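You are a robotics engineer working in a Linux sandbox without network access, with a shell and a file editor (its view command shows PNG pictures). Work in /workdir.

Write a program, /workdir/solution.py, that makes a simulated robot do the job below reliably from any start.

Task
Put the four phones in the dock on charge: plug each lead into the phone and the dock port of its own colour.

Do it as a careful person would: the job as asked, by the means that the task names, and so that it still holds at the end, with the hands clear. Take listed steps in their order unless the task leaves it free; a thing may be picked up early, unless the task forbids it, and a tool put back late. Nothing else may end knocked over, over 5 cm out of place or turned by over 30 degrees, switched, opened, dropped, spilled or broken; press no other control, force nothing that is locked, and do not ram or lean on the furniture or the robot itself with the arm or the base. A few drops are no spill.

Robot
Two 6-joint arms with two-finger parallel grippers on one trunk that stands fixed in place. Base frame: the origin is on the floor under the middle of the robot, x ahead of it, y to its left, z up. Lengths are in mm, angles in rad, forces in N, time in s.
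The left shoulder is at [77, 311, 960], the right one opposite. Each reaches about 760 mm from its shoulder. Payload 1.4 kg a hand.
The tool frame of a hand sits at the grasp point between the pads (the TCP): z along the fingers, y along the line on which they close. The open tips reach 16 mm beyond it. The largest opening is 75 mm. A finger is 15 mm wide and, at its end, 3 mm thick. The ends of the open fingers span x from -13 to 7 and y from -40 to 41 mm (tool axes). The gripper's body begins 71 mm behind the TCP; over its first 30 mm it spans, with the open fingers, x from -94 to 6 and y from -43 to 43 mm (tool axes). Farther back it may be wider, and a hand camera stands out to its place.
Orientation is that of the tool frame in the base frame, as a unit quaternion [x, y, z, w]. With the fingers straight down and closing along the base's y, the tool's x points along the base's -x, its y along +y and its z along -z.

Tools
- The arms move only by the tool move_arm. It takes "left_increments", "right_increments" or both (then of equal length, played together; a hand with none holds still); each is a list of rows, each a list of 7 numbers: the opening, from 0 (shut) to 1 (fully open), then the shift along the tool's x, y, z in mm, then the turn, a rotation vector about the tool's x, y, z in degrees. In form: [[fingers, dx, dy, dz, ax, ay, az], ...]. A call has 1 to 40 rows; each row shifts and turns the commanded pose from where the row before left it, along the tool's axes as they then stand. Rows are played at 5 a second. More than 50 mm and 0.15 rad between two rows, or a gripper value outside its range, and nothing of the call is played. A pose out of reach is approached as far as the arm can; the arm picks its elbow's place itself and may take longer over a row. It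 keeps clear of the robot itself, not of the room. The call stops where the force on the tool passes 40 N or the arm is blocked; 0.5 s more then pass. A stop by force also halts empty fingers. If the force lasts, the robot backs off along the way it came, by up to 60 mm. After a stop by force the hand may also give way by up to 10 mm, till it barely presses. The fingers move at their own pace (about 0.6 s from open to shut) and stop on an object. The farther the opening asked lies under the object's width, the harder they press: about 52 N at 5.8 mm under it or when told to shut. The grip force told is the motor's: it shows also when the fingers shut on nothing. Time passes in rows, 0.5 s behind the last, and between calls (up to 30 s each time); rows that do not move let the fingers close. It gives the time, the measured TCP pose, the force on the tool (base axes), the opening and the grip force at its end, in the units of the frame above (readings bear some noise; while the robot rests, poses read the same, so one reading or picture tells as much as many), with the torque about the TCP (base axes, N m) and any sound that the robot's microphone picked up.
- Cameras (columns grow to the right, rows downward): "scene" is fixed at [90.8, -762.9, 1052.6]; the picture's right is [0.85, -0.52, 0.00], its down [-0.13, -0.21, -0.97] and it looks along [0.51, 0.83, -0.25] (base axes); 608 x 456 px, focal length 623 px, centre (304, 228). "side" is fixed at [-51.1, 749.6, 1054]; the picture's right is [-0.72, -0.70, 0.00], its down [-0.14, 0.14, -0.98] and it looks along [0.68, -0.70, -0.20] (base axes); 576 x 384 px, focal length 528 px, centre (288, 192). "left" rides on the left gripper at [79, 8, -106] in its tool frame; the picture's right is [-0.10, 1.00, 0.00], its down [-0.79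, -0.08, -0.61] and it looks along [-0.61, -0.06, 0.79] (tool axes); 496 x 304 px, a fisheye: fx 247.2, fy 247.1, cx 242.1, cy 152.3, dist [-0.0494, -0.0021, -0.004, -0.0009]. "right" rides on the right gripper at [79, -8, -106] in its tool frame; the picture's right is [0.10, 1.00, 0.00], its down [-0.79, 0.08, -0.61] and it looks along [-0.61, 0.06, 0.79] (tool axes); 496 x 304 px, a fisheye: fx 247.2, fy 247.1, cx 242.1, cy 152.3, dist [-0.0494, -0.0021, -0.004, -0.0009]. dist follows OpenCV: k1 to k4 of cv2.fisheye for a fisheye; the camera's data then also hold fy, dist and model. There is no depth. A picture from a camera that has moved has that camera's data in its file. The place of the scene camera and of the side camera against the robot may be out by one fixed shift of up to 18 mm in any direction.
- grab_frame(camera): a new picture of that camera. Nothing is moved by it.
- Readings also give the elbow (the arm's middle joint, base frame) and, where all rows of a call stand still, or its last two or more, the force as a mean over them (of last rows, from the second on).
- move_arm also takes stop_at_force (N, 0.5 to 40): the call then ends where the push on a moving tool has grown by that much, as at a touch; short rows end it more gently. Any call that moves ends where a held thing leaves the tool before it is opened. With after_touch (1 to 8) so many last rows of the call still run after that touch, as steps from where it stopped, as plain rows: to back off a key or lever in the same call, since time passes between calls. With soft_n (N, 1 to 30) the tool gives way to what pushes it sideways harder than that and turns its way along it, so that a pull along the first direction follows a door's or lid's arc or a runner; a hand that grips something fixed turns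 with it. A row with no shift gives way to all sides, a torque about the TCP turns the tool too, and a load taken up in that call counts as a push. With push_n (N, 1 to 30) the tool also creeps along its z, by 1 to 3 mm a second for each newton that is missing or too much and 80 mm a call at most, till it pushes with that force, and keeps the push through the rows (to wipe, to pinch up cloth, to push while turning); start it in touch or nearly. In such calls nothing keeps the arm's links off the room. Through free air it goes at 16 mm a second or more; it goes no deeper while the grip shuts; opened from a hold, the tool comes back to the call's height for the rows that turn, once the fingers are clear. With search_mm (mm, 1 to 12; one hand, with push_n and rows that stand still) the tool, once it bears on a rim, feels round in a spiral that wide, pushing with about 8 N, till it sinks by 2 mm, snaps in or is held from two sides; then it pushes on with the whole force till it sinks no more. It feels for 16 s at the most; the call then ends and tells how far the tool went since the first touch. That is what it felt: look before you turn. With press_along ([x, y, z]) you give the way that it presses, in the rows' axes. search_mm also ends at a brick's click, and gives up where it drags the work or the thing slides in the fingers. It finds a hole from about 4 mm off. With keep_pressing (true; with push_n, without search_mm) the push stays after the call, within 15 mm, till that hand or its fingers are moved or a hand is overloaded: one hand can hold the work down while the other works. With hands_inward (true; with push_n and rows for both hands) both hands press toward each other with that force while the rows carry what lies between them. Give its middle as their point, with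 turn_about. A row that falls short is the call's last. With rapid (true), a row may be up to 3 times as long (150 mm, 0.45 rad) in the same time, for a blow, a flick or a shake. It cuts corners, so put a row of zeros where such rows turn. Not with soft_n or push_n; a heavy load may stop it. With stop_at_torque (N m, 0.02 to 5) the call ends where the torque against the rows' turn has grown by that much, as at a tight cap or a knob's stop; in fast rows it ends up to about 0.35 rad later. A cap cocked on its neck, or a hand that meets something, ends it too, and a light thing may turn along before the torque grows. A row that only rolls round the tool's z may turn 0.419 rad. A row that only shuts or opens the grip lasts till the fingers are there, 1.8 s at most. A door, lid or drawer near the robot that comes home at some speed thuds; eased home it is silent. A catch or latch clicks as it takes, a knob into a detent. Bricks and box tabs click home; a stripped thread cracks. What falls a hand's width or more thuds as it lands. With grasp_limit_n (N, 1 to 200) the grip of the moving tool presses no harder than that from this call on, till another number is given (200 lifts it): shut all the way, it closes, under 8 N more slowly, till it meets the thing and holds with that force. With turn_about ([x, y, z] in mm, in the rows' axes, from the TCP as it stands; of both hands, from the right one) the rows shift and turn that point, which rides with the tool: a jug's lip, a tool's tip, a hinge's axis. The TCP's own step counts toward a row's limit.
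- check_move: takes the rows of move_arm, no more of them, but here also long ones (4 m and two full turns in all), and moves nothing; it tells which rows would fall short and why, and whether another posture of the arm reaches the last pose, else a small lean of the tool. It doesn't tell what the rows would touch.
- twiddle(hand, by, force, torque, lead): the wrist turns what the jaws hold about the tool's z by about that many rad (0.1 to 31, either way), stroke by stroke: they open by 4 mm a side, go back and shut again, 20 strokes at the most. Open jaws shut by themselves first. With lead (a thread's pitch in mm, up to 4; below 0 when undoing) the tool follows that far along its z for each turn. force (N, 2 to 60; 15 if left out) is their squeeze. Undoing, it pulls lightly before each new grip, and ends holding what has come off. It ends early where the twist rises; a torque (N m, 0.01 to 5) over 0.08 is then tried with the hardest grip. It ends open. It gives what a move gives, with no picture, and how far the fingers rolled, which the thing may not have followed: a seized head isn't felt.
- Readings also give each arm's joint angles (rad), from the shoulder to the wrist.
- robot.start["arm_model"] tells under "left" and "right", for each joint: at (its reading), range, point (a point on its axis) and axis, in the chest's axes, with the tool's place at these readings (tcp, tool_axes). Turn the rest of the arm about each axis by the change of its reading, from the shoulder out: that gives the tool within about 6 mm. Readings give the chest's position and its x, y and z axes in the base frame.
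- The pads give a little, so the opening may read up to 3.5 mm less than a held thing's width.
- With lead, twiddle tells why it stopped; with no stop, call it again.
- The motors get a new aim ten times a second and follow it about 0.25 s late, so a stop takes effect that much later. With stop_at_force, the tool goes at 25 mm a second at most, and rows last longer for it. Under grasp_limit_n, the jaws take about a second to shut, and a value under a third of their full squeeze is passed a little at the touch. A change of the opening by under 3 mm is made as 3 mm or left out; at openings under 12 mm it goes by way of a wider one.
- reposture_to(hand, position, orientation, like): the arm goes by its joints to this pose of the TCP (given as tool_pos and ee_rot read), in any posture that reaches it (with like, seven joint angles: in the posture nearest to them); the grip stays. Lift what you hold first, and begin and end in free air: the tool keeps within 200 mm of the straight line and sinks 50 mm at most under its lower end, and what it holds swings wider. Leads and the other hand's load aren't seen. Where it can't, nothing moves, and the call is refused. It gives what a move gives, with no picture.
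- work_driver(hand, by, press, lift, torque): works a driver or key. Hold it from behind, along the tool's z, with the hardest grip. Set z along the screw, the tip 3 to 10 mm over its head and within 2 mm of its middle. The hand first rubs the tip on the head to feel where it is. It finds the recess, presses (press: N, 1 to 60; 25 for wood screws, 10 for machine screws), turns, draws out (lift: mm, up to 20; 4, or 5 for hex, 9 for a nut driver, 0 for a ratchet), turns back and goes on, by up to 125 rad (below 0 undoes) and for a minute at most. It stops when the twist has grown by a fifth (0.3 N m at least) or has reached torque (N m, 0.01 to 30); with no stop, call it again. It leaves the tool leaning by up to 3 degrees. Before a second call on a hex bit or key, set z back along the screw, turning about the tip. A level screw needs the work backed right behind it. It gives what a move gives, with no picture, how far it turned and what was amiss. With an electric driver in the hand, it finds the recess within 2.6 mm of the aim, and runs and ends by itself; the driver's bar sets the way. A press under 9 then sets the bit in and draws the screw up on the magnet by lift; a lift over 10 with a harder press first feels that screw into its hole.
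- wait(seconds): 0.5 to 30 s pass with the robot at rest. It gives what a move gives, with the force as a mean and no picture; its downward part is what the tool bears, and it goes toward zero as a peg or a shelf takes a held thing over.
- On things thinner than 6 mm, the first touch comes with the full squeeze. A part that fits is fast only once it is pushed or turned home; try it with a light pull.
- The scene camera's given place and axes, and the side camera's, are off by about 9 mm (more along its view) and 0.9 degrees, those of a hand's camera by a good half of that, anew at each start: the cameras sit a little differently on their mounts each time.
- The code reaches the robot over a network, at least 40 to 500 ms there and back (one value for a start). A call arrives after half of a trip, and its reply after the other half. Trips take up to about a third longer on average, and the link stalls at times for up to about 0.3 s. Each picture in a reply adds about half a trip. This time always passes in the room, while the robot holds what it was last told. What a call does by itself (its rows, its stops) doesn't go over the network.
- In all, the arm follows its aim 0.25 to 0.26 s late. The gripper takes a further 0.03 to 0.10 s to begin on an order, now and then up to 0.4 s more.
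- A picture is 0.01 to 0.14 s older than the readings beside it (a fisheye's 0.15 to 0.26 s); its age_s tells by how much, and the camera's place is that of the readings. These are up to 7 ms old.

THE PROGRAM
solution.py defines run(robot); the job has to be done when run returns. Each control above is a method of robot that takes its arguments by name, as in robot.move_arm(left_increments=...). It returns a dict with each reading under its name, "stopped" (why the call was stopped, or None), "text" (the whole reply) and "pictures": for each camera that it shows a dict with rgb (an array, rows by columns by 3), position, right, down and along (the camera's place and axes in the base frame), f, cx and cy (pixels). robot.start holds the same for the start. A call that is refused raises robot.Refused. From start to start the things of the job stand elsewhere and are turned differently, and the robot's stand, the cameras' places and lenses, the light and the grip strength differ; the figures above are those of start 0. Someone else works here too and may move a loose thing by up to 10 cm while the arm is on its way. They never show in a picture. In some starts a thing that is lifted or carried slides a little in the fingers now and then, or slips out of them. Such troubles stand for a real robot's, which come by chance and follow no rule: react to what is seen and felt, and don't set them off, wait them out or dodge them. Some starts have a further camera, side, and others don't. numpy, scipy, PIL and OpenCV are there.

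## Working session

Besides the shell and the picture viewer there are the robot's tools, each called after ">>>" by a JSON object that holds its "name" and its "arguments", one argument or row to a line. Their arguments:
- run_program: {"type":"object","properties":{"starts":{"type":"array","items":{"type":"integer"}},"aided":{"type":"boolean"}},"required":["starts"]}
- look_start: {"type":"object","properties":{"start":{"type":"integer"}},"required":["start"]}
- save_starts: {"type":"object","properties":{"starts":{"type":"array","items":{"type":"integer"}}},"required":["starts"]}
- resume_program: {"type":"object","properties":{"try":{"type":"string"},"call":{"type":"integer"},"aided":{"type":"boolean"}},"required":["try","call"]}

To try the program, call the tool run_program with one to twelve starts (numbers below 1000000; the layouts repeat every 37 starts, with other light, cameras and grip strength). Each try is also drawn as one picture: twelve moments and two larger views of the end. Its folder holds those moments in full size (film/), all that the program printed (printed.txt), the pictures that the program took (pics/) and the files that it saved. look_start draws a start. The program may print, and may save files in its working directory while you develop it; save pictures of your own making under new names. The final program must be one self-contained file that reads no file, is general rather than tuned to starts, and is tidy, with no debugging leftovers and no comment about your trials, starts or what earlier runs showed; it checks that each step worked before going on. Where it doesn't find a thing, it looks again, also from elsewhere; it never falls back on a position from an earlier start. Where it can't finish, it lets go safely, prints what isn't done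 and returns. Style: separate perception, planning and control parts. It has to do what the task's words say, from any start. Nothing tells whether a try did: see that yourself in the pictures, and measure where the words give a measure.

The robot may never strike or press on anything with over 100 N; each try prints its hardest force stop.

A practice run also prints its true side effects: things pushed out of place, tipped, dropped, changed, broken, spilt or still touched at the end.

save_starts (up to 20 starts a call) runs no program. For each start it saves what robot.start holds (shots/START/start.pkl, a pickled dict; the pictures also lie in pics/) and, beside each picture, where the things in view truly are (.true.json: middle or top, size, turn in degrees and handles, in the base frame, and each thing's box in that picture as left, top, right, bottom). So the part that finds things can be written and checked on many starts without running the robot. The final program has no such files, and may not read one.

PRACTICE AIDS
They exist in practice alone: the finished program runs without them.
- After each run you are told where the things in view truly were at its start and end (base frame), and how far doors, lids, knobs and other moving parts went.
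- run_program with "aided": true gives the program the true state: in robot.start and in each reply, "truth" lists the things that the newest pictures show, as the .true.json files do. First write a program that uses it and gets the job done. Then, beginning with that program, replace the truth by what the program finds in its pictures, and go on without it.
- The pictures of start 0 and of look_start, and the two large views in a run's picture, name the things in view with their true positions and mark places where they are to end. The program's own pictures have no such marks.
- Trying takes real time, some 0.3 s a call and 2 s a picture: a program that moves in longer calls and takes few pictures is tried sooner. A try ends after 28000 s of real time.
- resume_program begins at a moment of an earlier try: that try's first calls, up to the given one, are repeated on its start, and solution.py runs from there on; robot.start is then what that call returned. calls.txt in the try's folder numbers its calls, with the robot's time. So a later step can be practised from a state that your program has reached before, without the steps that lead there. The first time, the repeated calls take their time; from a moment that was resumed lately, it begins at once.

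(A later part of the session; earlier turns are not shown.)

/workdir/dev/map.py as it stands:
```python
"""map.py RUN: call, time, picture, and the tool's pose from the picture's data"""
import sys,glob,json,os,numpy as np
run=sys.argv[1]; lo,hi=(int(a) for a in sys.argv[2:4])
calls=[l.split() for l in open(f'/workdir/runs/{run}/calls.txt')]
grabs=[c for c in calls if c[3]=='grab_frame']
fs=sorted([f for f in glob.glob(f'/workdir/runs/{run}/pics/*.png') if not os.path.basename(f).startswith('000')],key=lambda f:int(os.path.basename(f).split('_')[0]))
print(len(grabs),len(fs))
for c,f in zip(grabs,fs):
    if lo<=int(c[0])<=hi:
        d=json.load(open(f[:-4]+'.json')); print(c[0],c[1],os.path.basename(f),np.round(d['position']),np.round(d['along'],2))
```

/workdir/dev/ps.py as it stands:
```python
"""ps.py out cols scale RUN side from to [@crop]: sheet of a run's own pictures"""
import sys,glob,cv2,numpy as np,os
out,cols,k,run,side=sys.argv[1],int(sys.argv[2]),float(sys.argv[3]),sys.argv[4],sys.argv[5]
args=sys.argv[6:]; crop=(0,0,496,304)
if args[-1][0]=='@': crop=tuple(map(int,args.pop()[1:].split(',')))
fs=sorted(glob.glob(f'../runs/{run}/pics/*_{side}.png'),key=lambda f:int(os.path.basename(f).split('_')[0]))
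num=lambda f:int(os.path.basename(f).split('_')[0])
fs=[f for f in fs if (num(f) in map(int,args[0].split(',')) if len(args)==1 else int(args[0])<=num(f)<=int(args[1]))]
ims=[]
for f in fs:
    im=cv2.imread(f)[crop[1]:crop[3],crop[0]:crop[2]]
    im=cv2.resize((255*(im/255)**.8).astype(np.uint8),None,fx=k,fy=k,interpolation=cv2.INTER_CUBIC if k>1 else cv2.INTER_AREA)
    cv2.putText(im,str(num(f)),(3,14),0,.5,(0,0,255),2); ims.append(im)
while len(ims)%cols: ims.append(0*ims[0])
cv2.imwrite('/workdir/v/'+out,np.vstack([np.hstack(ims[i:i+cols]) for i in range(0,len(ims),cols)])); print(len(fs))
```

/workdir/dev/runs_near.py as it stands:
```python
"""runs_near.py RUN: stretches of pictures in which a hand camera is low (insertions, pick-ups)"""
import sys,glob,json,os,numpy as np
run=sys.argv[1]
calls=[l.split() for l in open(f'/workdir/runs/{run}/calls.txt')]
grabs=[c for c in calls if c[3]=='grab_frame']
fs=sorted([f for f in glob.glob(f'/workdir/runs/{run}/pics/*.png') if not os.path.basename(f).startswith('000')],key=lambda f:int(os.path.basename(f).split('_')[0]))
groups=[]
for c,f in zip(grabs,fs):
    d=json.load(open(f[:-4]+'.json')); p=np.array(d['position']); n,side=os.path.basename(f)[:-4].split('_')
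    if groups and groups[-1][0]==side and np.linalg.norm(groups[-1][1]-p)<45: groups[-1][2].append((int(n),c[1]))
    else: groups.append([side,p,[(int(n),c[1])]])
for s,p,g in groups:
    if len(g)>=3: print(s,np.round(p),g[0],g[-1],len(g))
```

View /workdir/v/e102.png

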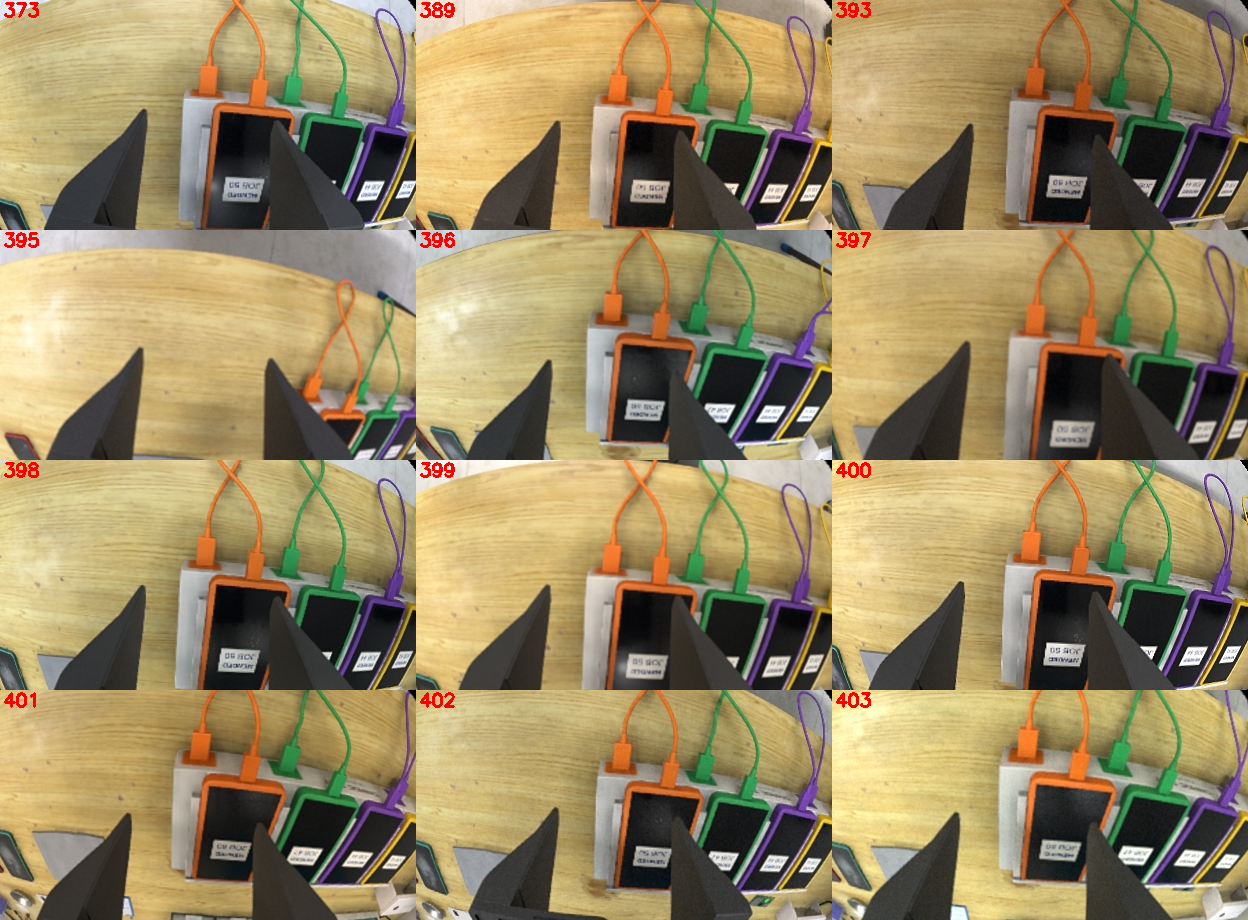

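>>> {"name": "run_program", "arguments": {
  "starts": [404,405,406,407,408,409,410,411,412,413,414,415]
}}

```text
start 404: the program ran to its end; ended at 1049 s after 681 calls; force stops 0; side effects: none; picture: runs/103_start404/film.png
truly, at the start (base frame, mm): yellow lead middle [542.0, 348.0, 722.0]; wide yellow plug middle [617.0, 395.0, 724.0], turned -72.0 degrees; slim yellow plug middle [630.0, 355.0, 724.0], turned -72.0 degrees; purple lead middle [468.0, 263.0, 722.0]; wide purple plug middle [554.0, 282.0, 724.0], turned -91.0 degrees; slim purple plug middle [553.0, 240.0, 724.0], turned -91.0 degrees; green lead middle [542.0, -240.0, 722.0]; wide green plug middle [629.0, -228.0, 724.0], turned -96.0 degrees; slim green plug middle [625.0, -270.0, 724.0], turned -96.0 degrees; orange lead middle [503.0, -335.0, 722.0]; wide orange plug middle [589.0, -355.0, 724.0], turned -117.0 degrees; slim orange plug middle [571.0, -392.0, 724.0], turned -117.0 degrees
truly, at the end (base frame, mm): yellow lead middle [447.0, 167.0, 739.0]; wide yellow plug middle [531.0, 181.0, 742.0], turned -99.0 degrees; slim yellow plug middle [525.0, 141.0, 771.0], turned -99.0 degrees; purple lead middle [434.0, 85.0, 737.0]; wide purple plug middle [519.0, 100.0, 742.0], turned -99.0 degrees; slim purple plug middle [512.0, 60.0, 771.0], turned -99.0 degrees; green lead middle [420.0, -46.0, 741.0]; wide green plug middle [494.0, -63.0, 742.0], turned -99.0 degrees; slim green plug middle [501.0, -23.0, 771.0], turned -98.0 degrees; orange lead middle [408.0, -115.0, 736.0]; wide orange plug middle [482.0, -144.0, 742.0], turned -99.0 degrees; slim orange plug middle [488.0, -104.0, 769.0], turned -98.0 degrees; yellow phone middle [607.0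, 128.0, 771.0], turned -99.0 degrees; curing lamp key middle [745.0, 290.0, 784.0], slid to -0.0 (shut 0.0, open 2.0); ultraviolet curing lamp middle [745.0, 330.0, 752.0], turned -90.0 degrees; purple phone middle [593.0, 47.0, 771.0], turned -99.0 degrees
truly, parts that move: curing lamp key slides from 0 (shut) to 2 (open) mm: -0 at the start, -0 to -0 on the way, -0 at the end

start 405: the program ran to its end; ended at 1087 s after 706 calls; force stops 0; side effects: none; picture: runs/103_start405/film.png
truly, at the start (base frame, mm): yellow lead middle [400.0, 427.0, 722.0]; wide yellow plug middle [469.0, 483.0, 724.0], turned -65.0 degrees; slim yellow plug middle [487.0, 445.0, 724.0], turned -65.0 degrees; purple lead middle [383.0, 357.0, 722.0]; wide purple plug middle [469.0, 379.0, 724.0], turned -89.0 degrees; slim purple plug middle [469.0, 337.0, 724.0], turned -89.0 degrees; green lead middle [413.0, -140.0, 722.0]; wide green plug middle [496.0, -109.0, 724.0], turned -83.0 degrees; slim green plug middle [501.0, -150.0, 724.0], turned -83.0 degrees; orange lead middle [359.0, -198.0, 722.0]; wide orange plug middle [447.0, -196.0, 724.0], turned -103.0 degrees; slim orange plug middle [438.0, -237.0, 724.0], turned -103.0 degrees; orange phone middle [450.0, -17.0, 771.0], turned -93.0 degrees; green phone middle [455.0, 65.0, 771.0], turned -93.0 degrees; purple phone middle [459.0, 147.0, 771.0], turned -93.0 degrees; yellow phone middle [464.0, 229.0, 771.0], turned -93.0 degrees
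truly, at the end (base frame, mm): yellow lead middle [302.0, 253.0, 737.0]; wide yellow plug middle [384.0, 274.0, 742.0], turned -93.0 degrees; slim yellow plug middle [382.0, 233.0, 771.0], turned -93.0 degrees; purple lead middle [298.0, 179.0, 735.0]; wide purple plug middle [380.0, 193.0, 742.0], turned -94.0 degrees; slim purple plug middle [378.0, 152.0, 771.0], turned -93.0 degrees; green lead middle [295.0, 50.0, 737.0]; wide green plug middle [371.0, 29.0, 742.0], turned -94.0 degrees; slim green plug middle [373.0, 70.0, 771.0], turned -93.0 degrees; orange lead middle [290.0, -32.0, 738.0]; wide orange plug middle [366.0, -53.0, 742.0], turned -93.0 degrees; slim orange plug middle [368.0, -14.0, 771.0], turned -91.0 degrees; yellow phone middle [464.0, 229.0, 771.0], turned -93.0 degrees; curing lamp key middle [645.0, 390.0, 784.0], slid to -0.0 (shut 0.0, open 2.0); ultraviolet curing lamp middle [645.0, 430.0, 752.0], turned -90.0 degrees; purple phone middle [460.0, 148.0, 771.0], turned -93.0 degrees
truly, parts that move: curing lamp key slides from 0 (shut) to 2 (open) mm: -0 at the start, -0 to -0 on the way, -0 at the end
Setback: the plug is not between the fingers.

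start 406: the program ran to its end; ended at 1027 s after 723 calls; force stops 0; side effects: none; picture: runs/103_start406/film.png
truly, at the start (base frame, mm): yellow lead middle [399.0, 353.0, 722.0]; wide yellow plug middle [464.0, 413.0, 724.0], turned -61.0 degrees; slim yellow plug middle [484.0, 376.0, 724.0], turned -61.0 degrees; purple lead middle [478.0, 300.0, 722.0]; wide purple plug middle [560.0, 332.0, 724.0], turned -83.0 degrees; slim purple plug middle [566.0, 290.0, 724.0], turned -83.0 degrees; green lead middle [534.0, -157.0, 722.0]; wide green plug middle [622.0, -150.0, 724.0], turned -99.0 degrees; slim green plug middle [616.0, -191.0, 724.0], turned -99.0 degrees; orange lead middle [469.0, -165.0, 723.0]; wide orange plug middle [556.0, -153.0, 725.0], turned -95.0 degrees; slim orange plug middle [552.0, -195.0, 724.0], turned -95.0 degrees; yellow phone middle [467.0, 198.0, 771.0], turned -89.0 degrees; teal phone middle [665.0, -440.0, 724.0], turned 86.0 degrees
truly, at the end (base frame, mm): yellow lead middle [304.0, 211.0, 736.0]; wide yellow plug middle [384.0, 238.0, 742.0], turned -89.0 degrees; slim yellow plug middle [385.0, 198.0, 771.0], turned -89.0 degrees; purple lead middle [306.0, 131.0, 733.0]; wide purple plug middle [385.0, 156.0, 742.0], turned -89.0 degrees; slim purple plug middle [386.0, 116.0, 771.0], turned -89.0 degrees; green lead middle [311.0, -5.0, 741.0]; wide green plug middle [388.0, -8.0, 742.0], turned -89.0 degrees; slim green plug middle [387.0, 33.0, 771.0], turned -89.0 degrees; orange lead middle [311.0, -72.0, 739.0]; wide orange plug middle [389.0, -90.0, 742.0], turned -89.0 degrees; slim orange plug middle [389.0, -50.0, 771.0], turned -89.0 degrees; yellow phone middle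 [467.0, 199.0, 771.0], turned -89.0 degrees; curing lamp key middle [645.0, 340.0, 784.0], slid to -0.0 (shut 0.0, open 2.0); ultraviolet curing lamp middle [645.0, 380.0, 752.0], turned -90.0 degrees; microfibre cloth middle [646.0, -277.0, 723.0], its own corners [[715.0, -344.0, 723.0], [711.0, -214.0, 725.0], [581.0, -213.0, 723.0], [585.0, -342.0, 723.0]], 100% lying open
truly, parts that move: curing lamp key slides from 0 (shut) to 2 (open) mm: -0 at the start, -0 to -0 on the way, -0 at the end; new phone battery pull tab turns from -9 (shut) to 180 (open) degrees: -9 at the start, -9 to -9 on the way, -9 at the end
Setback: the plug would not go in.

start 407: the program ran to its end; ended at 1020 s after 712 calls; force stops 0; side effects: none; picture: runs/103_start407/film.png
truly, at the start (base frame, mm): yellow lead middle [561.0, 348.0, 722.0]; wide yellow plug middle [623.0, 411.0, 724.0], turned -58.0 degrees; slim yellow plug middle [645.0, 375.0, 724.0], turned -58.0 degrees; purple lead middle [439.0, 256.0, 722.0]; wide purple plug middle [526.0, 267.0, 724.0], turned -96.0 degrees; slim purple plug middle [522.0, 225.0, 724.0], turned -96.0 degrees; green lead middle [677.0, -239.0, 722.0]; wide green plug middle [757.0, -203.0, 724.0], turned -80.0 degrees; slim green plug middle [765.0, -244.0, 724.0], turned -80.0 degrees; orange lead middle [518.0, -383.0, 722.0]; wide orange plug middle [590.0, -331.0, 724.0], turned -68.0 degrees; slim orange plug middle [606.0, -370.0, 724.0], turned -68.0 degrees; orange phone middle [557.0, -122.0, 771.0], turned -94.0 degrees; green phone middle [562.0, -40.0, 771.0], turned -94.0 degrees; charging dock middle [568.0, 0.0, 748.0], turned -94.0 degrees; purple phone middle [567.0, 42.0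, 771.0], turned -94.0 degrees
truly, at the end (base frame, mm): yellow lead middle [412.0, 148.0, 734.0]; wide yellow plug middle [493.0, 170.0, 742.0], turned -94.0 degrees; slim yellow plug middle [491.0, 129.0, 771.0], turned -94.0 degrees; purple lead middle [407.0, 67.0, 734.0]; wide purple plug middle [488.0, 88.0, 742.0], turned -94.0 degrees; slim purple plug middle [485.0, 48.0, 771.0], turned -94.0 degrees; green lead middle [407.0, -67.0, 735.0]; wide green plug middle [478.0, -76.0, 742.0], turned -94.0 degrees; slim green plug middle [481.0, -35.0, 771.0], turned -93.0 degrees; orange lead middle [397.0, -135.0, 737.0]; wide orange plug middle [472.0, -158.0, 742.0], turned -94.0 degrees; slim orange plug middle [475.0, -118.0, 771.0], turned -94.0 degrees; yellow phone middle [573.0, 124.0, 771.0], turned -94.0 degrees; curing lamp key middle [745.0, 290.0, 784.0], slid to -0.0 (shut 0.0, open 2.0); ultraviolet curing lamp middle [745.0, 330.0, 752.0], turned -90.0 degrees; orange phone middle [557.0, -123.0, 771.0], turned -94.0 degrees
truly, parts that move: curing lamp key slides from 0 (shut) to 2 (open) mm: -0 at the start, -0 to -0 on the way, -0 at the end; new phone battery pull tab turns from -9 (shut) to 180 (open) degrees: -9 at the start, -9 to -9 on the way, -9 at the end

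start 408: the program ran to its end; ended at 1160 s after 749 calls; force stops 0; side effects: none; picture: runs/103_start408/film.png
truly, at the start (base frame, mm): yellow lead middle [418.0, 466.0, 722.0]; wide yellow plug middle [506.0, 459.0, 724.0], turned -109.0 degrees; slim yellow plug middle [493.0, 419.0, 724.0], turned -109.0 degrees; purple lead middle [523.0, 345.0, 722.0]; wide purple plug middle [611.0, 342.0, 724.0], turned -106.0 degrees; slim purple plug middle [600.0, 301.0, 724.0], turned -106.0 degrees; green lead middle [495.0, -143.0, 722.0]; wide green plug middle [581.0, -158.0, 724.0], turned -114.0 degrees; slim green plug middle [565.0, -197.0, 724.0], turned -114.0 degrees; orange lead middle [439.0, -253.0, 722.0]; wide orange plug middle [520.0, -287.0, 724.0], turned -127.0 degrees; slim orange plug middle [495.0, -321.0, 724.0], turned -127.0 degrees; yellow phone middle [536.0, 197.0, 771.0], turned -87.0 degrees; purple phone middle [540.0, 115.0, 771.0], turned -87.0 degrees; orange phone middle [547.0, -49.0, 771.0], turned -87.0 degrees; green phone middle [543.0, 33.0, 771.0], turned -87.0 degrees
truly, at the end (base frame, mm): yellow lead middle [372.0, 223.0, 736.0]; wide yellow plug middle [452.0, 253.0, 742.0], turned -88.0 degrees; slim yellow plug middle [454.0, 212.0, 771.0], turned -88.0 degrees; purple lead middle [376.0, 142.0, 735.0]; wide purple plug middle [455.0, 172.0, 742.0], turned -88.0 degrees; slim purple plug middle [457.0, 131.0, 771.0], turned -88.0 degrees; green lead middle [383.0, 22.0, 741.0]; wide green plug middle [462.0, 8.0, 742.0], turned -88.0 degrees; slim green plug middle [460.0, 48.0, 771.0], turned -88.0 degrees; orange lead middle [386.0, -60.0, 742.0]; wide orange plug middle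 [465.0, -74.0, 742.0], turned -88.0 degrees; slim orange plug middle [464.0, -33.0, 771.0], turned -88.0 degrees; yellow phone middle [536.0, 215.0, 771.0], turned -88.0 degrees; curing lamp key middle [695.0, 340.0, 784.0], slid to -0.0 (shut 0.0, open 2.0); ultraviolet curing lamp middle [695.0, 380.0, 752.0], turned -90.0 degrees; microfibre cloth middle [696.0, -277.0, 723.0], its own corners [[765.0, -344.0, 723.0], [761.0, -214.0, 725.0], [631.0, -213.0, 723.0], [635.0, -342.0, 723.0]], 100% lying open
truly, parts that move: curing lamp key slides from 0 (shut) to 2 (open) mm: -0 at the start, -0 to -0 on the way, -0 at the end

start 409: the program ran to its end; ended at 1032 s after 757 calls; force stops 0; side effects: none; picture: runs/103_start409/film.png
truly, at the start (base frame, mm): yellow lead middle [398.0, 293.0, 722.0]; wide yellow plug middle [489.0, 299.0, 725.0], turned -99.0 degrees; slim yellow plug middle [476.0, 253.0, 724.0], turned -103.0 degrees; purple lead middle [513.0, 277.0, 722.0]; wide purple plug middle [598.0, 259.0, 724.0], turned -115.0 degrees; slim purple plug middle [582.0, 221.0, 724.0], turned -116.0 degrees; green lead middle [400.0, -300.0, 722.0]; wide green plug middle [486.0, -284.0, 724.0], turned -93.0 degrees; slim green plug middle [484.0, -326.0, 724.0], turned -93.0 degrees; orange lead middle [514.0, -338.0, 722.0]; wide orange plug middle [595.0, -315.0, 724.0], turned -127.0 degrees; slim orange plug middle [570.0, -348.0, 724.0], turned -127.0 degrees; yellow phone middle [501.0, 93.0, 771.0], turned -84.0 degrees; purple phone middle [509.0, 11.0, 771.0], turned -84.0 degrees; charging dock middle [516.0, -29.0, 748.0], turned -84.0 degrees; green phone middle [517.0, -71.0, 771.0], turned -84.0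 degrees
truly, at the end (base frame, mm): yellow lead middle [341.0, 95.0, 743.0]; wide yellow plug middle [415.0, 125.0, 742.0], turned -84.0 degrees; slim yellow plug middle [420.0, 85.0, 771.0], turned -84.0 degrees; purple lead middle [345.0, 11.0, 734.0]; wide purple plug middle [424.0, 44.0, 742.0], turned -84.0 degrees; slim purple plug middle [426.0, 4.0, 771.0], turned -84.0 degrees; green lead middle [362.0, -119.0, 741.0]; wide green plug middle [440.0, -119.0, 742.0], turned -85.0 degrees; slim green plug middle [436.0, -80.0, 771.0], turned -84.0 degrees; orange lead middle [374.0, -208.0, 752.0]; wide orange plug middle [448.0, -201.0, 742.0], turned -84.0 degrees; slim orange plug middle [444.0, -161.0, 771.0], turned -84.0 degrees; orange phone middle [526.0, -152.0, 771.0], turned -84.0 degrees; microfibre cloth middle [696.0, -377.0, 723.0], its own corners [[765.0, -444.0, 723.0], [761.0, -314.0, 725.0], [631.0, -313.0, 723.0], [635.0, -442.0, 723.0]], 100% lying open; yellow phone middle [502.0, 93.0, 771.0], turned -84.0 degrees; green phone middle [518.0, -71.0, 771.0], turned -84.0 degrees
truly, parts that move: curing lamp key slides from 0 (shut) to 2 (open) mm: -0 at the start, -0 to -0 on the way, -0 at the end
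Setback: the fingers did not meet the bench.

start 410: the program ran to its end; ended at 1120 s after 817 calls; force stops 0; side effects: none; picture: runs/103_start410/film.png
truly, at the start (base frame, mm): yellow lead middle [345.0, 436.0, 722.0]; wide yellow plug middle [424.0, 474.0, 724.0], turned -78.0 degrees; slim yellow plug middle [433.0, 433.0, 724.0], turned -78.0 degrees; purple lead middle [410.0, 351.0, 722.0]; wide purple plug middle [494.0, 377.0, 724.0], turned -86.0 degrees; slim purple plug middle [497.0, 336.0, 724.0], turned -86.0 degrees; green lead middle [414.0, -127.0, 722.0]; wide green plug middle [497.0, -98.0, 724.0], turned -85.0 degrees; slim green plug middle [502.0, -140.0, 724.0], turned -85.0 degrees; orange lead middle [282.0, -249.0, 722.0]; wide orange plug middle [346.0, -189.0, 724.0], turned -61.0 degrees; slim orange plug middle [367.0, -226.0, 724.0], turned -61.0 degrees; orange phone middle [435.0, -1.0, 771.0], turned -93.0 degrees; green phone middle [439.0, 81.0, 771.0], turned -93.0 degrees; charging dock middle [444.0, 122.0, 748.0], turned -93.0 degrees; purple phone middle [443.0, 163.0, 771.0], turned -93.0 degrees
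truly, at the end (base frame, mm): yellow lead middle [284.0, 268.0, 738.0]; wide yellow plug middle [367.0, 290.0, 742.0], turned -93.0 degrees; slim yellow plug middle [365.0, 249.0, 771.0], turned -93.0 degrees; purple lead middle [281.0, 189.0, 737.0]; wide purple plug middle [363.0, 208.0, 742.0], turned -93.0 degrees; slim purple plug middle [361.0, 168.0, 771.0], turned -92.0 degrees; green lead middle [280.0, 50.0, 743.0]; wide green plug middle [356.0, 44.0, 742.0], turned -93.0 degrees; slim green plug middle [358.0, 85.0, 771.0], turned -92.0 degrees; orange lead middle [274.0, -17.0, 741.0]; wide orange plug middle [352.0, -38.0, 742.0], turned -93.0 degrees; slim orange plug middle [354.0, 2.0, 771.0], turned -93.0 degrees; curing lamp key middle [595.0, 390.0, 784.0], slid to -0.0 (shut 0.0, open 2.0); yellow phone middle [447.0, 245.0, 771.0], turned -93.0 degrees; ultraviolet curing lamp middle [595.0, 430.0, 752.0], turned -90.0 degrees; green circuit board middle [575.0, 280.0, 721.0], turned 85.0 degrees
truly, parts that move: curing lamp key slides from 0 (shut) to 2 (open) mm: -0 at the start, -0 to -0 on the way, -0 at the end
Setback: the right arm stopped short (out of reach).

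start 411: the program ran to its end; ended at 1091 s after 663 calls; force stops 0; side effects: none; picture: runs/103_start411/film.png
truly, at the start (base frame, mm): yellow lead middle [379.0, 282.0, 722.0]; wide yellow plug middle [443.0, 342.0, 724.0], turned -60.0 degrees; slim yellow plug middle [464.0, 306.0, 724.0], turned -60.0 degrees; purple lead middle [459.0, 269.0, 725.0]; wide purple plug middle [543.0, 298.0, 724.0], turned -87.0 degrees; slim purple plug middle [545.0, 256.0, 724.0], turned -87.0 degrees; green lead middle [395.0, -234.0, 722.0]; wide green plug middle [479.0, -210.0, 724.0], turned -87.0 degrees; slim green plug middle [481.0, -252.0, 724.0], turned -87.0 degrees; orange lead middle [334.0, -331.0, 722.0]; wide orange plug middle [414.0, -293.0, 724.0], turned -79.0 degrees; slim orange plug middle [422.0, -334.0, 724.0], turned -79.0 degrees; ultraviolet curing lamp plug middle [640.0, 558.0, 805.0], turned 0.0 degrees; yellow phone middle [475.0, 139.0, 771.0], turned -99.0 degrees; ultraviolet curing lamp cord middle [636.0, 484.0, 732.0]
truly, at the end (base frame, mm): yellow lead middle [316.0, 177.0, 736.0]; wide yellow plug middle [400.0, 192.0, 742.0], turned -99.0 degrees; slim yellow plug middle [394.0, 151.0, 771.0], turned -99.0 degrees; purple lead middle [304.0, 100.0, 737.0]; wide purple plug middle [388.0, 111.0, 742.0], turned -99.0 degrees; slim purple plug middle [381.0, 71.0, 771.0], turned -99.0 degrees; green lead middle [289.0, -21.0, 737.0]; wide green plug middle [363.0, -51.0, 742.0], turned -99.0 degrees; slim green plug middle [369.0, -11.0, 771.0], turned -99.0 degrees; orange lead middle [277.0, -100.0, 737.0]; wide orange plug middle [350.0, -132.0, 742.0], turned -99.0 degrees; slim orange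 plug middle [356.0, -92.0, 771.0], turned -99.0 degrees; yellow phone middle [475.0, 139.0, 771.0], turned -99.0 degrees; curing lamp key middle [645.0, 290.0, 784.0], slid to -0.0 (shut 0.0, open 2.0); ultraviolet curing lamp middle [645.0, 330.0, 752.0], turned -90.0 degrees; green circuit board middle [625.0, 180.0, 721.0], turned 85.0 degrees
truly, parts that move: curing lamp key slides from 0 (shut) to 2 (open) mm: -0 at the start, -0 to -0 on the way, -0 at the end

start 412: the program ran to its end; ended at 1044 s after 624 calls; force stops 0; side effects: none; picture: runs/103_start412/film.png
truly, at the start (base frame, mm): yellow lead middle [327.0, 364.0, 722.0]; wide yellow plug middle [392.0, 423.0, 724.0], turned -61.0 degrees; slim yellow plug middle [413.0, 387.0, 724.0], turned -61.0 degrees; purple lead middle [479.0, 288.0, 722.0]; wide purple plug middle [565.0, 308.0, 724.0], turned -91.0 degrees; slim purple plug middle [564.0, 266.0, 724.0], turned -91.0 degrees; green lead middle [543.0, -187.0, 723.0]; wide green plug middle [622.0, -152.0, 724.0], turned -77.0 degrees; slim green plug middle [632.0, -193.0, 724.0], turned -77.0 degrees; orange lead middle [464.0, -200.0, 722.0]; wide orange plug middle [549.0, -179.0, 724.0], turned -90.0 degrees; slim orange plug middle [550.0, -221.0, 724.0], turned -90.0 degrees; teal phone middle [665.0, -440.0, 724.0], turned 86.0 degrees
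truly, at the end (base frame, mm): yellow lead middle [328.0, 195.0, 736.0]; wide yellow plug middle [409.0, 220.0, 742.0], turned -91.0 degrees; slim yellow plug middle [408.0, 179.0, 771.0], turned -91.0 degrees; purple lead middle [326.0, 113.0, 735.0]; wide purple plug middle [407.0, 138.0, 742.0], turned -91.0 degrees; slim purple plug middle [406.0, 97.0, 771.0], turned -91.0 degrees; green lead middle [325.0, -8.0, 740.0]; wide green plug middle [403.0, -26.0, 742.0], turned -92.0 degrees; slim green plug middle [404.0, 13.0, 771.0], turned -91.0 degrees; orange lead middle [323.0, -91.0, 741.0]; wide orange plug middle [401.0, -109.0, 742.0], turned -92.0 degrees; slim orange plug middle [402.0, -68.0, 771.0], turned -91.0 degrees; yellow phone middle [490.0, 177.0, 771.0], turned -91.0 degrees; curing lamp key middle [645.0, 340.0, 784.0], slid to -0.0 (shut 0.0, open 2.0); ultraviolet curing lamp middle [645.0, 380.0, 752.0], turned -90.0 degrees; orange phone middle [484.0, -69.0, 771.0], turned -91.0 degrees
truly, parts that move: curing lamp key slides from 0 (shut) to 2 (open) mm: -0 at the start, -0 to -0 on the way, -0 at the end; new phone battery pull tab turns from -9 (shut) to 180 (open) degrees: -9 at the start, -9 to -9 on the way, -9 at the end

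start 413: the program ran to its end; ended at 858 s after 592 calls; force stops 0; side effects: none; picture: runs/103_start413/film.png
truly, at the start (base frame, mm): yellow lead middle [341.0, 428.0, 722.0]; wide yellow plug middle [429.0, 422.0, 724.0], turned -108.0 degrees; slim yellow plug middle [416.0, 382.0, 724.0], turned -108.0 degrees; purple lead middle [307.0, 339.0, 722.0]; wide purple plug middle [395.0, 330.0, 724.0], turned -110.0 degrees; slim purple plug middle [381.0, 290.0, 724.0], turned -110.0 degrees; green lead middle [326.0, -182.0, 722.0]; wide green plug middle [412.0, -164.0, 724.0], turned -92.0 degrees; slim green plug middle [411.0, -206.0, 724.0], turned -92.0 degrees; orange lead middle [448.0, -219.0, 722.0]; wide orange plug middle [511.0, -152.0, 724.0], turned -74.0 degrees; slim orange plug middle [523.0, -192.0, 724.0], turned -74.0 degrees; orange phone middle [442.0, -53.0, 771.0], turned -89.0 degrees; green phone middle [440.0, 29.0, 771.0], turned -89.0 degrees; yellow phone middle [437.0, 193.0, 771.0], turned -89.0 degrees; purple phone middle [439.0, 111.0, 771.0], turned -89.0 degrees
truly, at the end (base frame, mm): yellow lead middle [275.0, 204.0, 735.0]; wide yellow plug middle [355.0, 232.0, 742.0], turned -89.0 degrees; slim yellow plug middle [356.0, 191.0, 771.0], turned -89.0 degrees; purple lead middle [276.0, 122.0, 735.0]; wide purple plug middle [356.0, 150.0, 742.0], turned -89.0 degrees; slim purple plug middle [357.0, 109.0, 771.0], turned -89.0 degrees; green lead middle [281.0, 3.0, 741.0]; wide green plug middle [359.0, -14.0, 742.0], turned -89.0 degrees; slim green plug middle [359.0, 26.0, 771.0], turned -89.0 degrees; orange lead middle [282.0, -88.0, 744.0]; wide orange plug middle [361.0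, -96.0, 742.0], turned -89.0 degrees; slim orange plug middle [360.0, -56.0, 771.0], turned -89.0 degrees; yellow phone middle [438.0, 193.0, 771.0], turned -89.0 degrees; curing lamp key middle [595.0, 340.0, 784.0], slid to -0.0 (shut 0.0, open 2.0); ultraviolet curing lamp middle [595.0, 380.0, 752.0], turned -90.0 degrees; microfibre cloth middle [596.0, -277.0, 723.0], its own corners [[665.0, -344.0, 723.0], [661.0, -214.0, 725.0], [531.0, -213.0, 723.0], [535.0, -342.0, 723.0]], 100% lying open
truly, parts that move: curing lamp key slides from 0 (shut) to 2 (open) mm: -0 at the start, -0 to -0 on the way, -0 at the end

start 414: the program ran to its end; ended at 1370 s after 852 calls; force stops 1, the hardest at 40 N; side effects: ch green lead is still touched; picture: runs/103_start414/film.png
truly, at the start (base frame, mm): yellow lead middle [501.0, 459.0, 722.0]; wide yellow plug middle [589.0, 454.0, 724.0], turned -108.0 degrees; slim yellow plug middle [577.0, 413.0, 724.0], turned -108.0 degrees; purple lead middle [427.0, 392.0, 722.0]; wide purple plug middle [514.0, 382.0, 724.0], turned -110.0 degrees; slim purple plug middle [500.0, 343.0, 724.0], turned -110.0 degrees; green lead middle [675.0, -97.0, 722.0]; wide green plug middle [761.0, -77.0, 724.0], turned -91.0 degrees; slim green plug middle [761.0, -119.0, 724.0], turned -91.0 degrees; orange lead middle [455.0, -267.0, 722.0]; wide orange plug middle [522.0, -210.0, 724.0], turned -63.0 degrees; slim orange plug middle [541.0, -247.0, 724.0], turned -63.0 degrees; yellow phone middle [562.0, 242.0, 771.0], turned -87.0 degrees; purple phone middle [566.0, 160.0, 771.0], turned -87.0 degrees; orange phone middle [574.0, -4.0, 771.0], turned -87.0 degrees; green phone middle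 [570.0, 78.0, 771.0], turned -87.0 degrees
truly, at the end (base frame, mm): yellow lead middle [399.0, 248.0, 735.0]; wide yellow plug middle [478.0, 279.0, 742.0], turned -87.0 degrees; slim yellow plug middle [480.0, 238.0, 771.0], turned -87.0 degrees; purple lead middle [404.0, 166.0, 734.0]; wide purple plug middle [482.0, 197.0, 742.0], turned -87.0 degrees; slim purple plug middle [484.0, 157.0, 771.0], turned -87.0 degrees; green lead middle [509.0, -247.0, 831.0]; wide green plug middle [521.0, -222.0, 740.0], turned 30.0 degrees; slim green plug middle [531.0, -246.0, 778.0], turned 52.0 degrees; orange lead middle [425.0, -56.0, 743.0]; wide orange plug middle [495.0, -49.0, 742.0], turned -87.0 degrees; slim orange plug middle [493.0, -9.0, 771.0], turned -87.0 degrees; yellow phone middle [563.0, 242.0, 771.0], turned -87.0 degrees; curing lamp key middle [745.0, 390.0, 784.0], slid to -0.0 (shut 0.0, open 2.0); ultraviolet curing lamp middle [745.0, 430.0, 752.0], turned -90.0 degrees; microfibre cloth middle [746.0, -227.0, 723.0], its own corners [[815.0, -294.0, 723.0], [811.0, -164.0, 725.0], [681.0, -162.0, 723.0], [685.0, -292.0, 723.0]], 100% lying open
truly, parts that move: curing lamp key slides from 0 (shut) to 2 (open) mm: -0 at the start, -0 to -0 on the way, -0 at the end
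Setback: the cord lies too near the dock.
Not done: the wide plug of the green lead is not in its port.
Not done: the slim plug of the green lead is not in its port.

start 415: the program ran to its end; ended at 952 s after 597 calls; force stops 0; side effects: none; picture: runs/103_start415/film.png
truly, at the start (base frame, mm): yellow lead middle [391.0, 366.0, 722.0]; wide yellow plug middle [469.0, 405.0, 724.0], turned -77.0 degrees; slim yellow plug middle [479.0, 365.0, 724.0], turned -78.0 degrees; purple lead middle [465.0, 314.0, 722.0]; wide purple plug middle [553.0, 307.0, 724.0], turned -108.0 degrees; slim purple plug middle [540.0, 267.0, 724.0], turned -108.0 degrees; green lead middle [541.0, -241.0, 726.0]; wide green plug middle [614.0, -191.0, 724.0], turned -70.0 degrees; slim green plug middle [629.0, -231.0, 724.0], turned -70.0 degrees; orange lead middle [461.0, -240.0, 722.0]; wide orange plug middle [546.0, -264.0, 724.0], turned -119.0 degrees; slim orange plug middle [526.0, -301.0, 724.0], turned -119.0 degrees; yellow phone middle [494.0, 144.0, 771.0], turned -95.0 degrees; purple phone middle [486.0, 63.0, 771.0], turned -95.0 degrees; green phone middle [479.0, -19.0, 771.0], turned -95.0 degrees; charging dock middle [486.0, 21.0, 748.0], turned -95.0 degrees
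truly, at the end (base frame, mm): yellow lead middle [333.0, 174.0, 738.0]; wide yellow plug middle [416.0, 193.0, 742.0], turned -95.0 degrees; slim yellow plug middle [413.0, 152.0, 771.0], turned -95.0 degrees; purple lead middle [326.0, 93.0, 736.0]; wide purple plug middle [409.0, 111.0, 742.0], turned -95.0 degrees; slim purple plug middle [405.0, 71.0, 771.0], turned -95.0 degrees; green lead middle [317.0, -33.0, 743.0]; wide green plug middle [393.0, -52.0, 742.0], turned -96.0 degrees; slim green plug middle [397.0, -13.0, 771.0], turned -95.0 degrees; orange lead middle [310.0, -110.0, 738.0]; wide orange plug middle [386.0, -134.0, 742.0], turned -95.0 degrees; slim orange plug middle [390.0, -93.0, 770.0], turned -95.0 degrees; curing lamp key middle [645.0, 290.0, 784.0], slid to -0.0 (shut 0.0, open 2.0); ultraviolet curing lamp middle [645.0, 330.0, 752.0], turned -90.0 degrees; yellow phone middle [494.0, 144.0, 771.0], turned -95.0 degrees; orange phone middle [472.0, -101.0, 771.0], turned -95.0 degrees
truly, parts that move: curing lamp key slides from 0 (shut) to 2 (open) mm: -0 at the start, -0 to -0 on the way, -0 at the end
```

```bash
cd /workdir; python3 dev/runs_near.py 103_start414; python3 dev/map.py 103_start414 380 860 | awk '{print $1,$2,$3,$4,$5,$6,$7}' | grep right | head -90
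```

```text
left [332. 156. 817.] (116, '155.1') (135, '175.8') 6
left [322. 236. 806.] (179, '248.2') (198, '268.8') 6
left [329. 238. 819.] (245, '363.7') (263, '384.3') 7
left [317. 317. 802.] (311, '463.1') (319, '471.5') 4
left [340. 279. 808.] (326, '480.5') (332, '488.0') 4
right [356. -70. 807.] (499, '760.0') (541, '816.1') 13
right [350. -34. 819.] (580, '884.4') (597, '905.1') 6
right [ 381. -105.  951.] (755, '1131.1') (761, '1138.0') 3
right [ 380. -104.  952.] (906, '1359.6') (912, '1366.3') 3
390 659.5 438_right.png [ 429. -195. 970.]
398 669.3 446_right.png [ 430. -186. 966.]
409 681.0 458_right.png [ 423. -247. 975.]
420 693.0 469_right.png [ 420. -200. 974.]
423 699.6 472_right.png [ 416. -279. 814.]
430 708.5 479_right.png [ 412. -281. 787.]
445 755.9 496_right.png [ 349. -115. 806.]
448 760.0 499_right.png [356. -70. 807.] [
450 761.8 501_right.png [358. -72. 808.] [
457 771.0 508_right.png [364. -72. 808.] [
459 773.6 510_right.png [365. -72. 808.] [
461 775.9 512_right.png [366. -72. 809.] [
463 778.4 514_right.png [366. -72. 808.] [
465 780.9 516_right.png [367. -71. 808.] [
468 790.3 519_right.png [ 347. -114. 806.]
471 794.8 523_right.png [356. -72. 807.] [
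475 799.2 527_right.png [359. -73. 807.] [
477 801.0 529_right.png [359. -72. 808.] [
487 813.7 539_right.png [366. -72. 807.] [
489 816.1 541_right.png [369. -71. 808.] [
503 842.6 556_right.png [ 386. -144. 960.]
506 846.7 559_right.png [ 394. -104. 956.]
509 853.5 562_right.png [ 385. -150. 819.]
515 861.0 568_right.png [ 383. -150. 789.]
526 884.4 580_right.png [350. -34. 819.] [
529 888.1 583_right.png [359. -30. 834.] [
533 892.7 587_right.png [363. -31. 835.] [
539 900.5 593_right.png [369. -31. 835.] [
541 903.0 595_right.png [372. -32. 836.] [
543 905.1 597_right.png [374. -31. 836.] [
557 931.0 612_right.png [ 383. -102. 950.]
576 957.5 631_right.png [ 381. -104. 953.]
579 961.0 634_right.png [ 386. -145. 961.]
582 965.0 637_right.png [ 435. -189. 966.]
594 980.9 650_right.png [ 533. -135. 796.]
615 1019.9 671_right.png [ 435. -189. 965.]
618 1024.4 674_right.png [ 429. -187. 969.]
621 1029.3 677_right.png [ 421. -247. 979.]
624 1035.3 681_right.png [ 370. -114. 981.]
627 1040.2 684_right.png [ 402. -147. 968.]
630 1045.2 687_right.png [ 352. -207. 995.]
633 1050.9 690_right.png [ 426. -300. 993.]
636 1056.5 693_right.png [ 435. -172. 957.]
639 1061.5 696_right.png [ 462. -223. 969.]
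642 1066.8 699_right.png [ 433. -305. 987.]
645 1073.7 702_right.png [303. 3. 980.] [
648 1080.4 705_right.png [ 366. -333. 1014.]
658 1093.2 716_right.png [ 385. -320. 840.]
697 1131.1 755_right.png [ 381. -105. 951.]
700 1134.6 758_right.png [ 386. -124. 956.]
703 1138.0 761_right.png [ 386. -144. 963.]
706 1141.8 764_right.png [ 433. -188. 966.]
709 1146.5 767_right.png [ 426. -187. 970.]
712 1151.7 771_right.png [ 420. -248. 980.]
715 1157.7 774_right.png [ 371. -114. 983.]
718 1162.8 777_right.png [ 403. -146. 968.]
721 1168.2 780_right.png [ 352. -206. 995.]
724 1173.7 783_right.png [ 426. -301. 994.]
727 1179.2 786_right.png [ 435. -172. 955.]
730 1184.5 789_right.png [ 442. -229. 980.]
733 1189.7 792_right.png [ 422. -298. 999.]
736 1196.6 795_right.png [304. 4. 983.] [
758 1213.1 818_right.png [368. 39. 844.] [
764 1220.7 824_right.png [367. 42. 812.] [
779 1246.7 839_right.png [ 445. -182. 960.]
782 1251.5 842_right.png [ 427. -187. 967.]
785 1256.6 845_right.png [ 420. -250. 979.]
788 1262.3 848_right.png [ 369. -117. 983.]
791 1267.3 851_right.png [ 402. -147. 969.]
797 1276.0 857_right.png [ 442. -209. 815.]
802 1284.4 863_right.png [ 351. -207. 996.]
805 1292.8 866_right.png [377. 2. 818.] [
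810 1302.4 871_right.png [ 426. -300. 993.]
813 1308.0 874_right.png [ 433. -173. 954.]
816 1313.2 877_right.png [ 442. -230. 978.]
819 1318.4 880_right.png [ 422. -300. 999.]
822 1325.4 883_right.png [302. 5. 982.] [
825 1332.1 886_right.png [ 366. -334. 1016.]
844 1359.6 906_right.png [ 380. -104. 952.]
847 1363.0 909_right.png [ 384. -124. 956.]
850 1366.3 912_right.png [ 386. -130. 958.]
```

View /workdir/runs/103_start414/film.png

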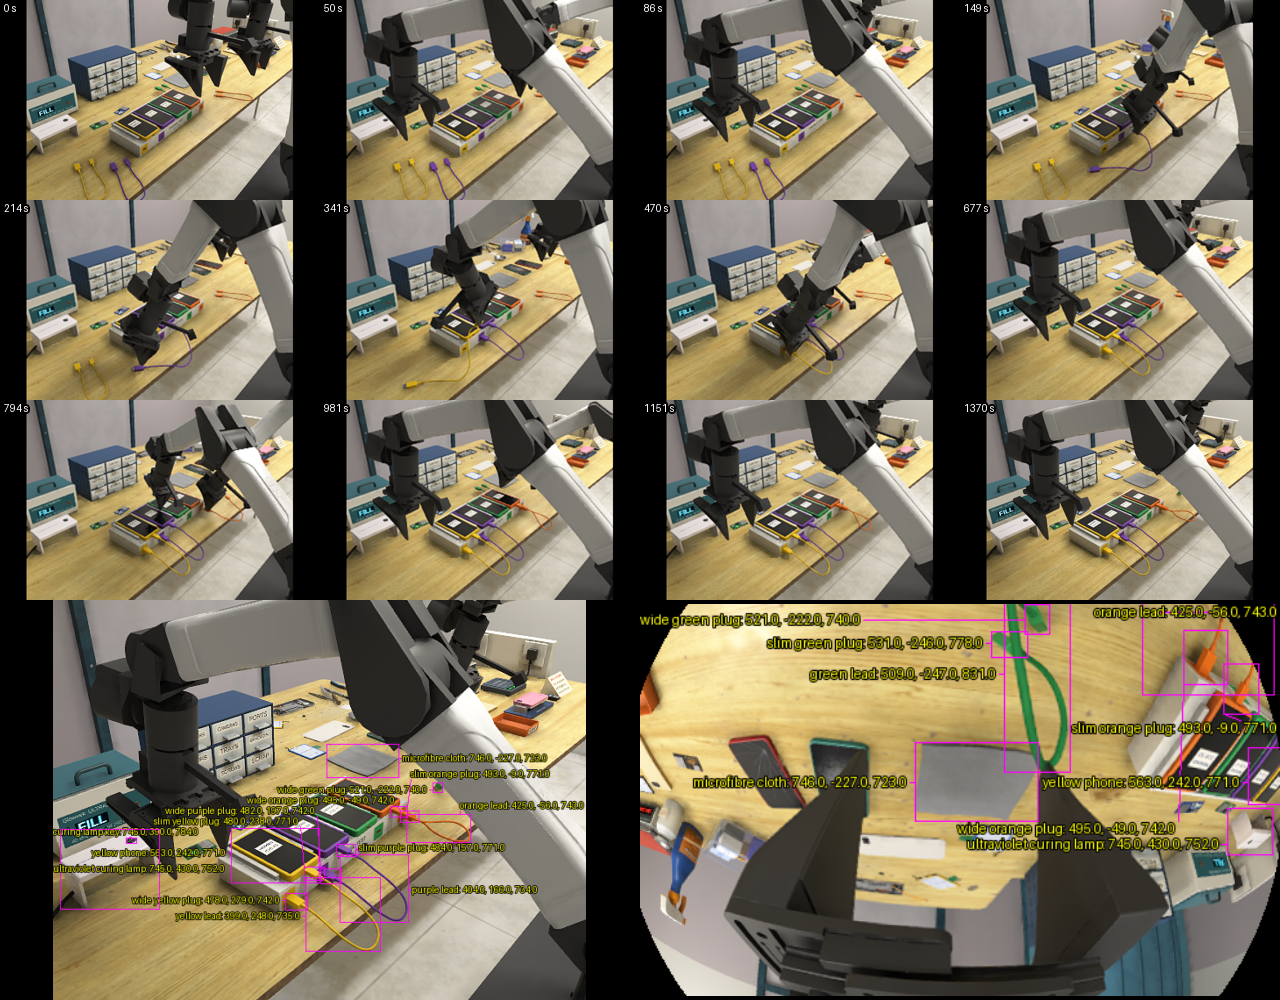

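```bash
cd /workdir/dev; python3 map.py 103_start414 335 392 | awk '{print $1,$2,$3,$4,$5,$6,$7}'; python3 ps.py f414.png 4 0.65 103_start414 right 345 470;  python3 ps.py g414.png 4 0.65 103_start414 right 637 720; sed -n '590,660p' ../runs/103_start414/calls.txt | cut -c1-170
```

```text
166 166     
341 579.3 387_right.png [ 427. -195. 971.]
349 590.3 395_right.png [ 542. -121. 792.]
356 601.5 402_left.png [379. 219. 983.] [
361 608.5 407_right.png [ 429. -195. 970.]
368 619.2 415_right.png [ 541. -135. 794.]
390 659.5 438_right.png [ 429. -195. 970.]
10
15
590 976.2 s check_move
591 976.9 s check_move
592 977.3 s check_move
593 980.6 s move_arm
594 980.9 s grab_frame
595 983.7 s move_arm
596 985.0 s move_arm
597 986.2 s move_arm
598 987.5 s move_arm
599 989.1 s move_arm
600 998.0 s move_arm
601 999.3 s move_arm
602 1001.1 s move_arm
603 1002.3 s move_arm
604 1003.6 s move_arm
605 1004.9 s move_arm
606 1006.1 s move_arm
607 1007.3 s move_arm
608 1008.5 s move_arm
609 1010.2 s move_arm
610 1012.4 s move_arm
611 1012.8 s check_move
612 1015.1 s move_arm
613 1015.5 s check_move
614 1019.6 s move_arm
615 1019.9 s grab_frame
616 1022.3 s check_move
617 1024.1 s move_arm
618 1024.4 s grab_frame
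619 1026.8 s check_move
620 1029.0 s move_arm
621 1029.3 s grab_frame
622 1032.0 s check_move
623 1034.9 s move_arm
624 1035.3 s grab_frame
625 1037.8 s check_move
626 1039.8 s move_arm
627 1040.2 s grab_frame
628 1042.4 s check_move
629 1044.8 s move_arm
630 1045.2 s grab_frame
631 1047.9 s check_move
632 1050.6 s move_arm
633 1050.9 s grab_frame
634 1053.4 s check_move
635 1056.0 s move_arm
636 1056.5 s grab_frame
637 1059.0 s check_move
638 1061.2 s move_arm
639 1061.5 s grab_frame
640 1064.0 s check_move
641 1066.5 s move_arm
642 1066.8 s grab_frame
643 1069.2 s check_move
644 1073.3 s move_arm
645 1073.7 s grab_frame
646 1076.1 s check_move
647 1080.1 s move_arm
648 1080.4 s grab_frame
649 1083.0 s check_move
650 1083.4 s check_move
651 1084.1 s check_move
652 1084.8 s check_move
653 1086.8 s check_move
654 1087.3 s check_move
655 1088.5 s check_move
656 1088.8 s check_move
657 1092.9 s move_arm
658 1093.2 s grab_frame
659 1094.6 s check_move
660 1095.1 s check_move
```

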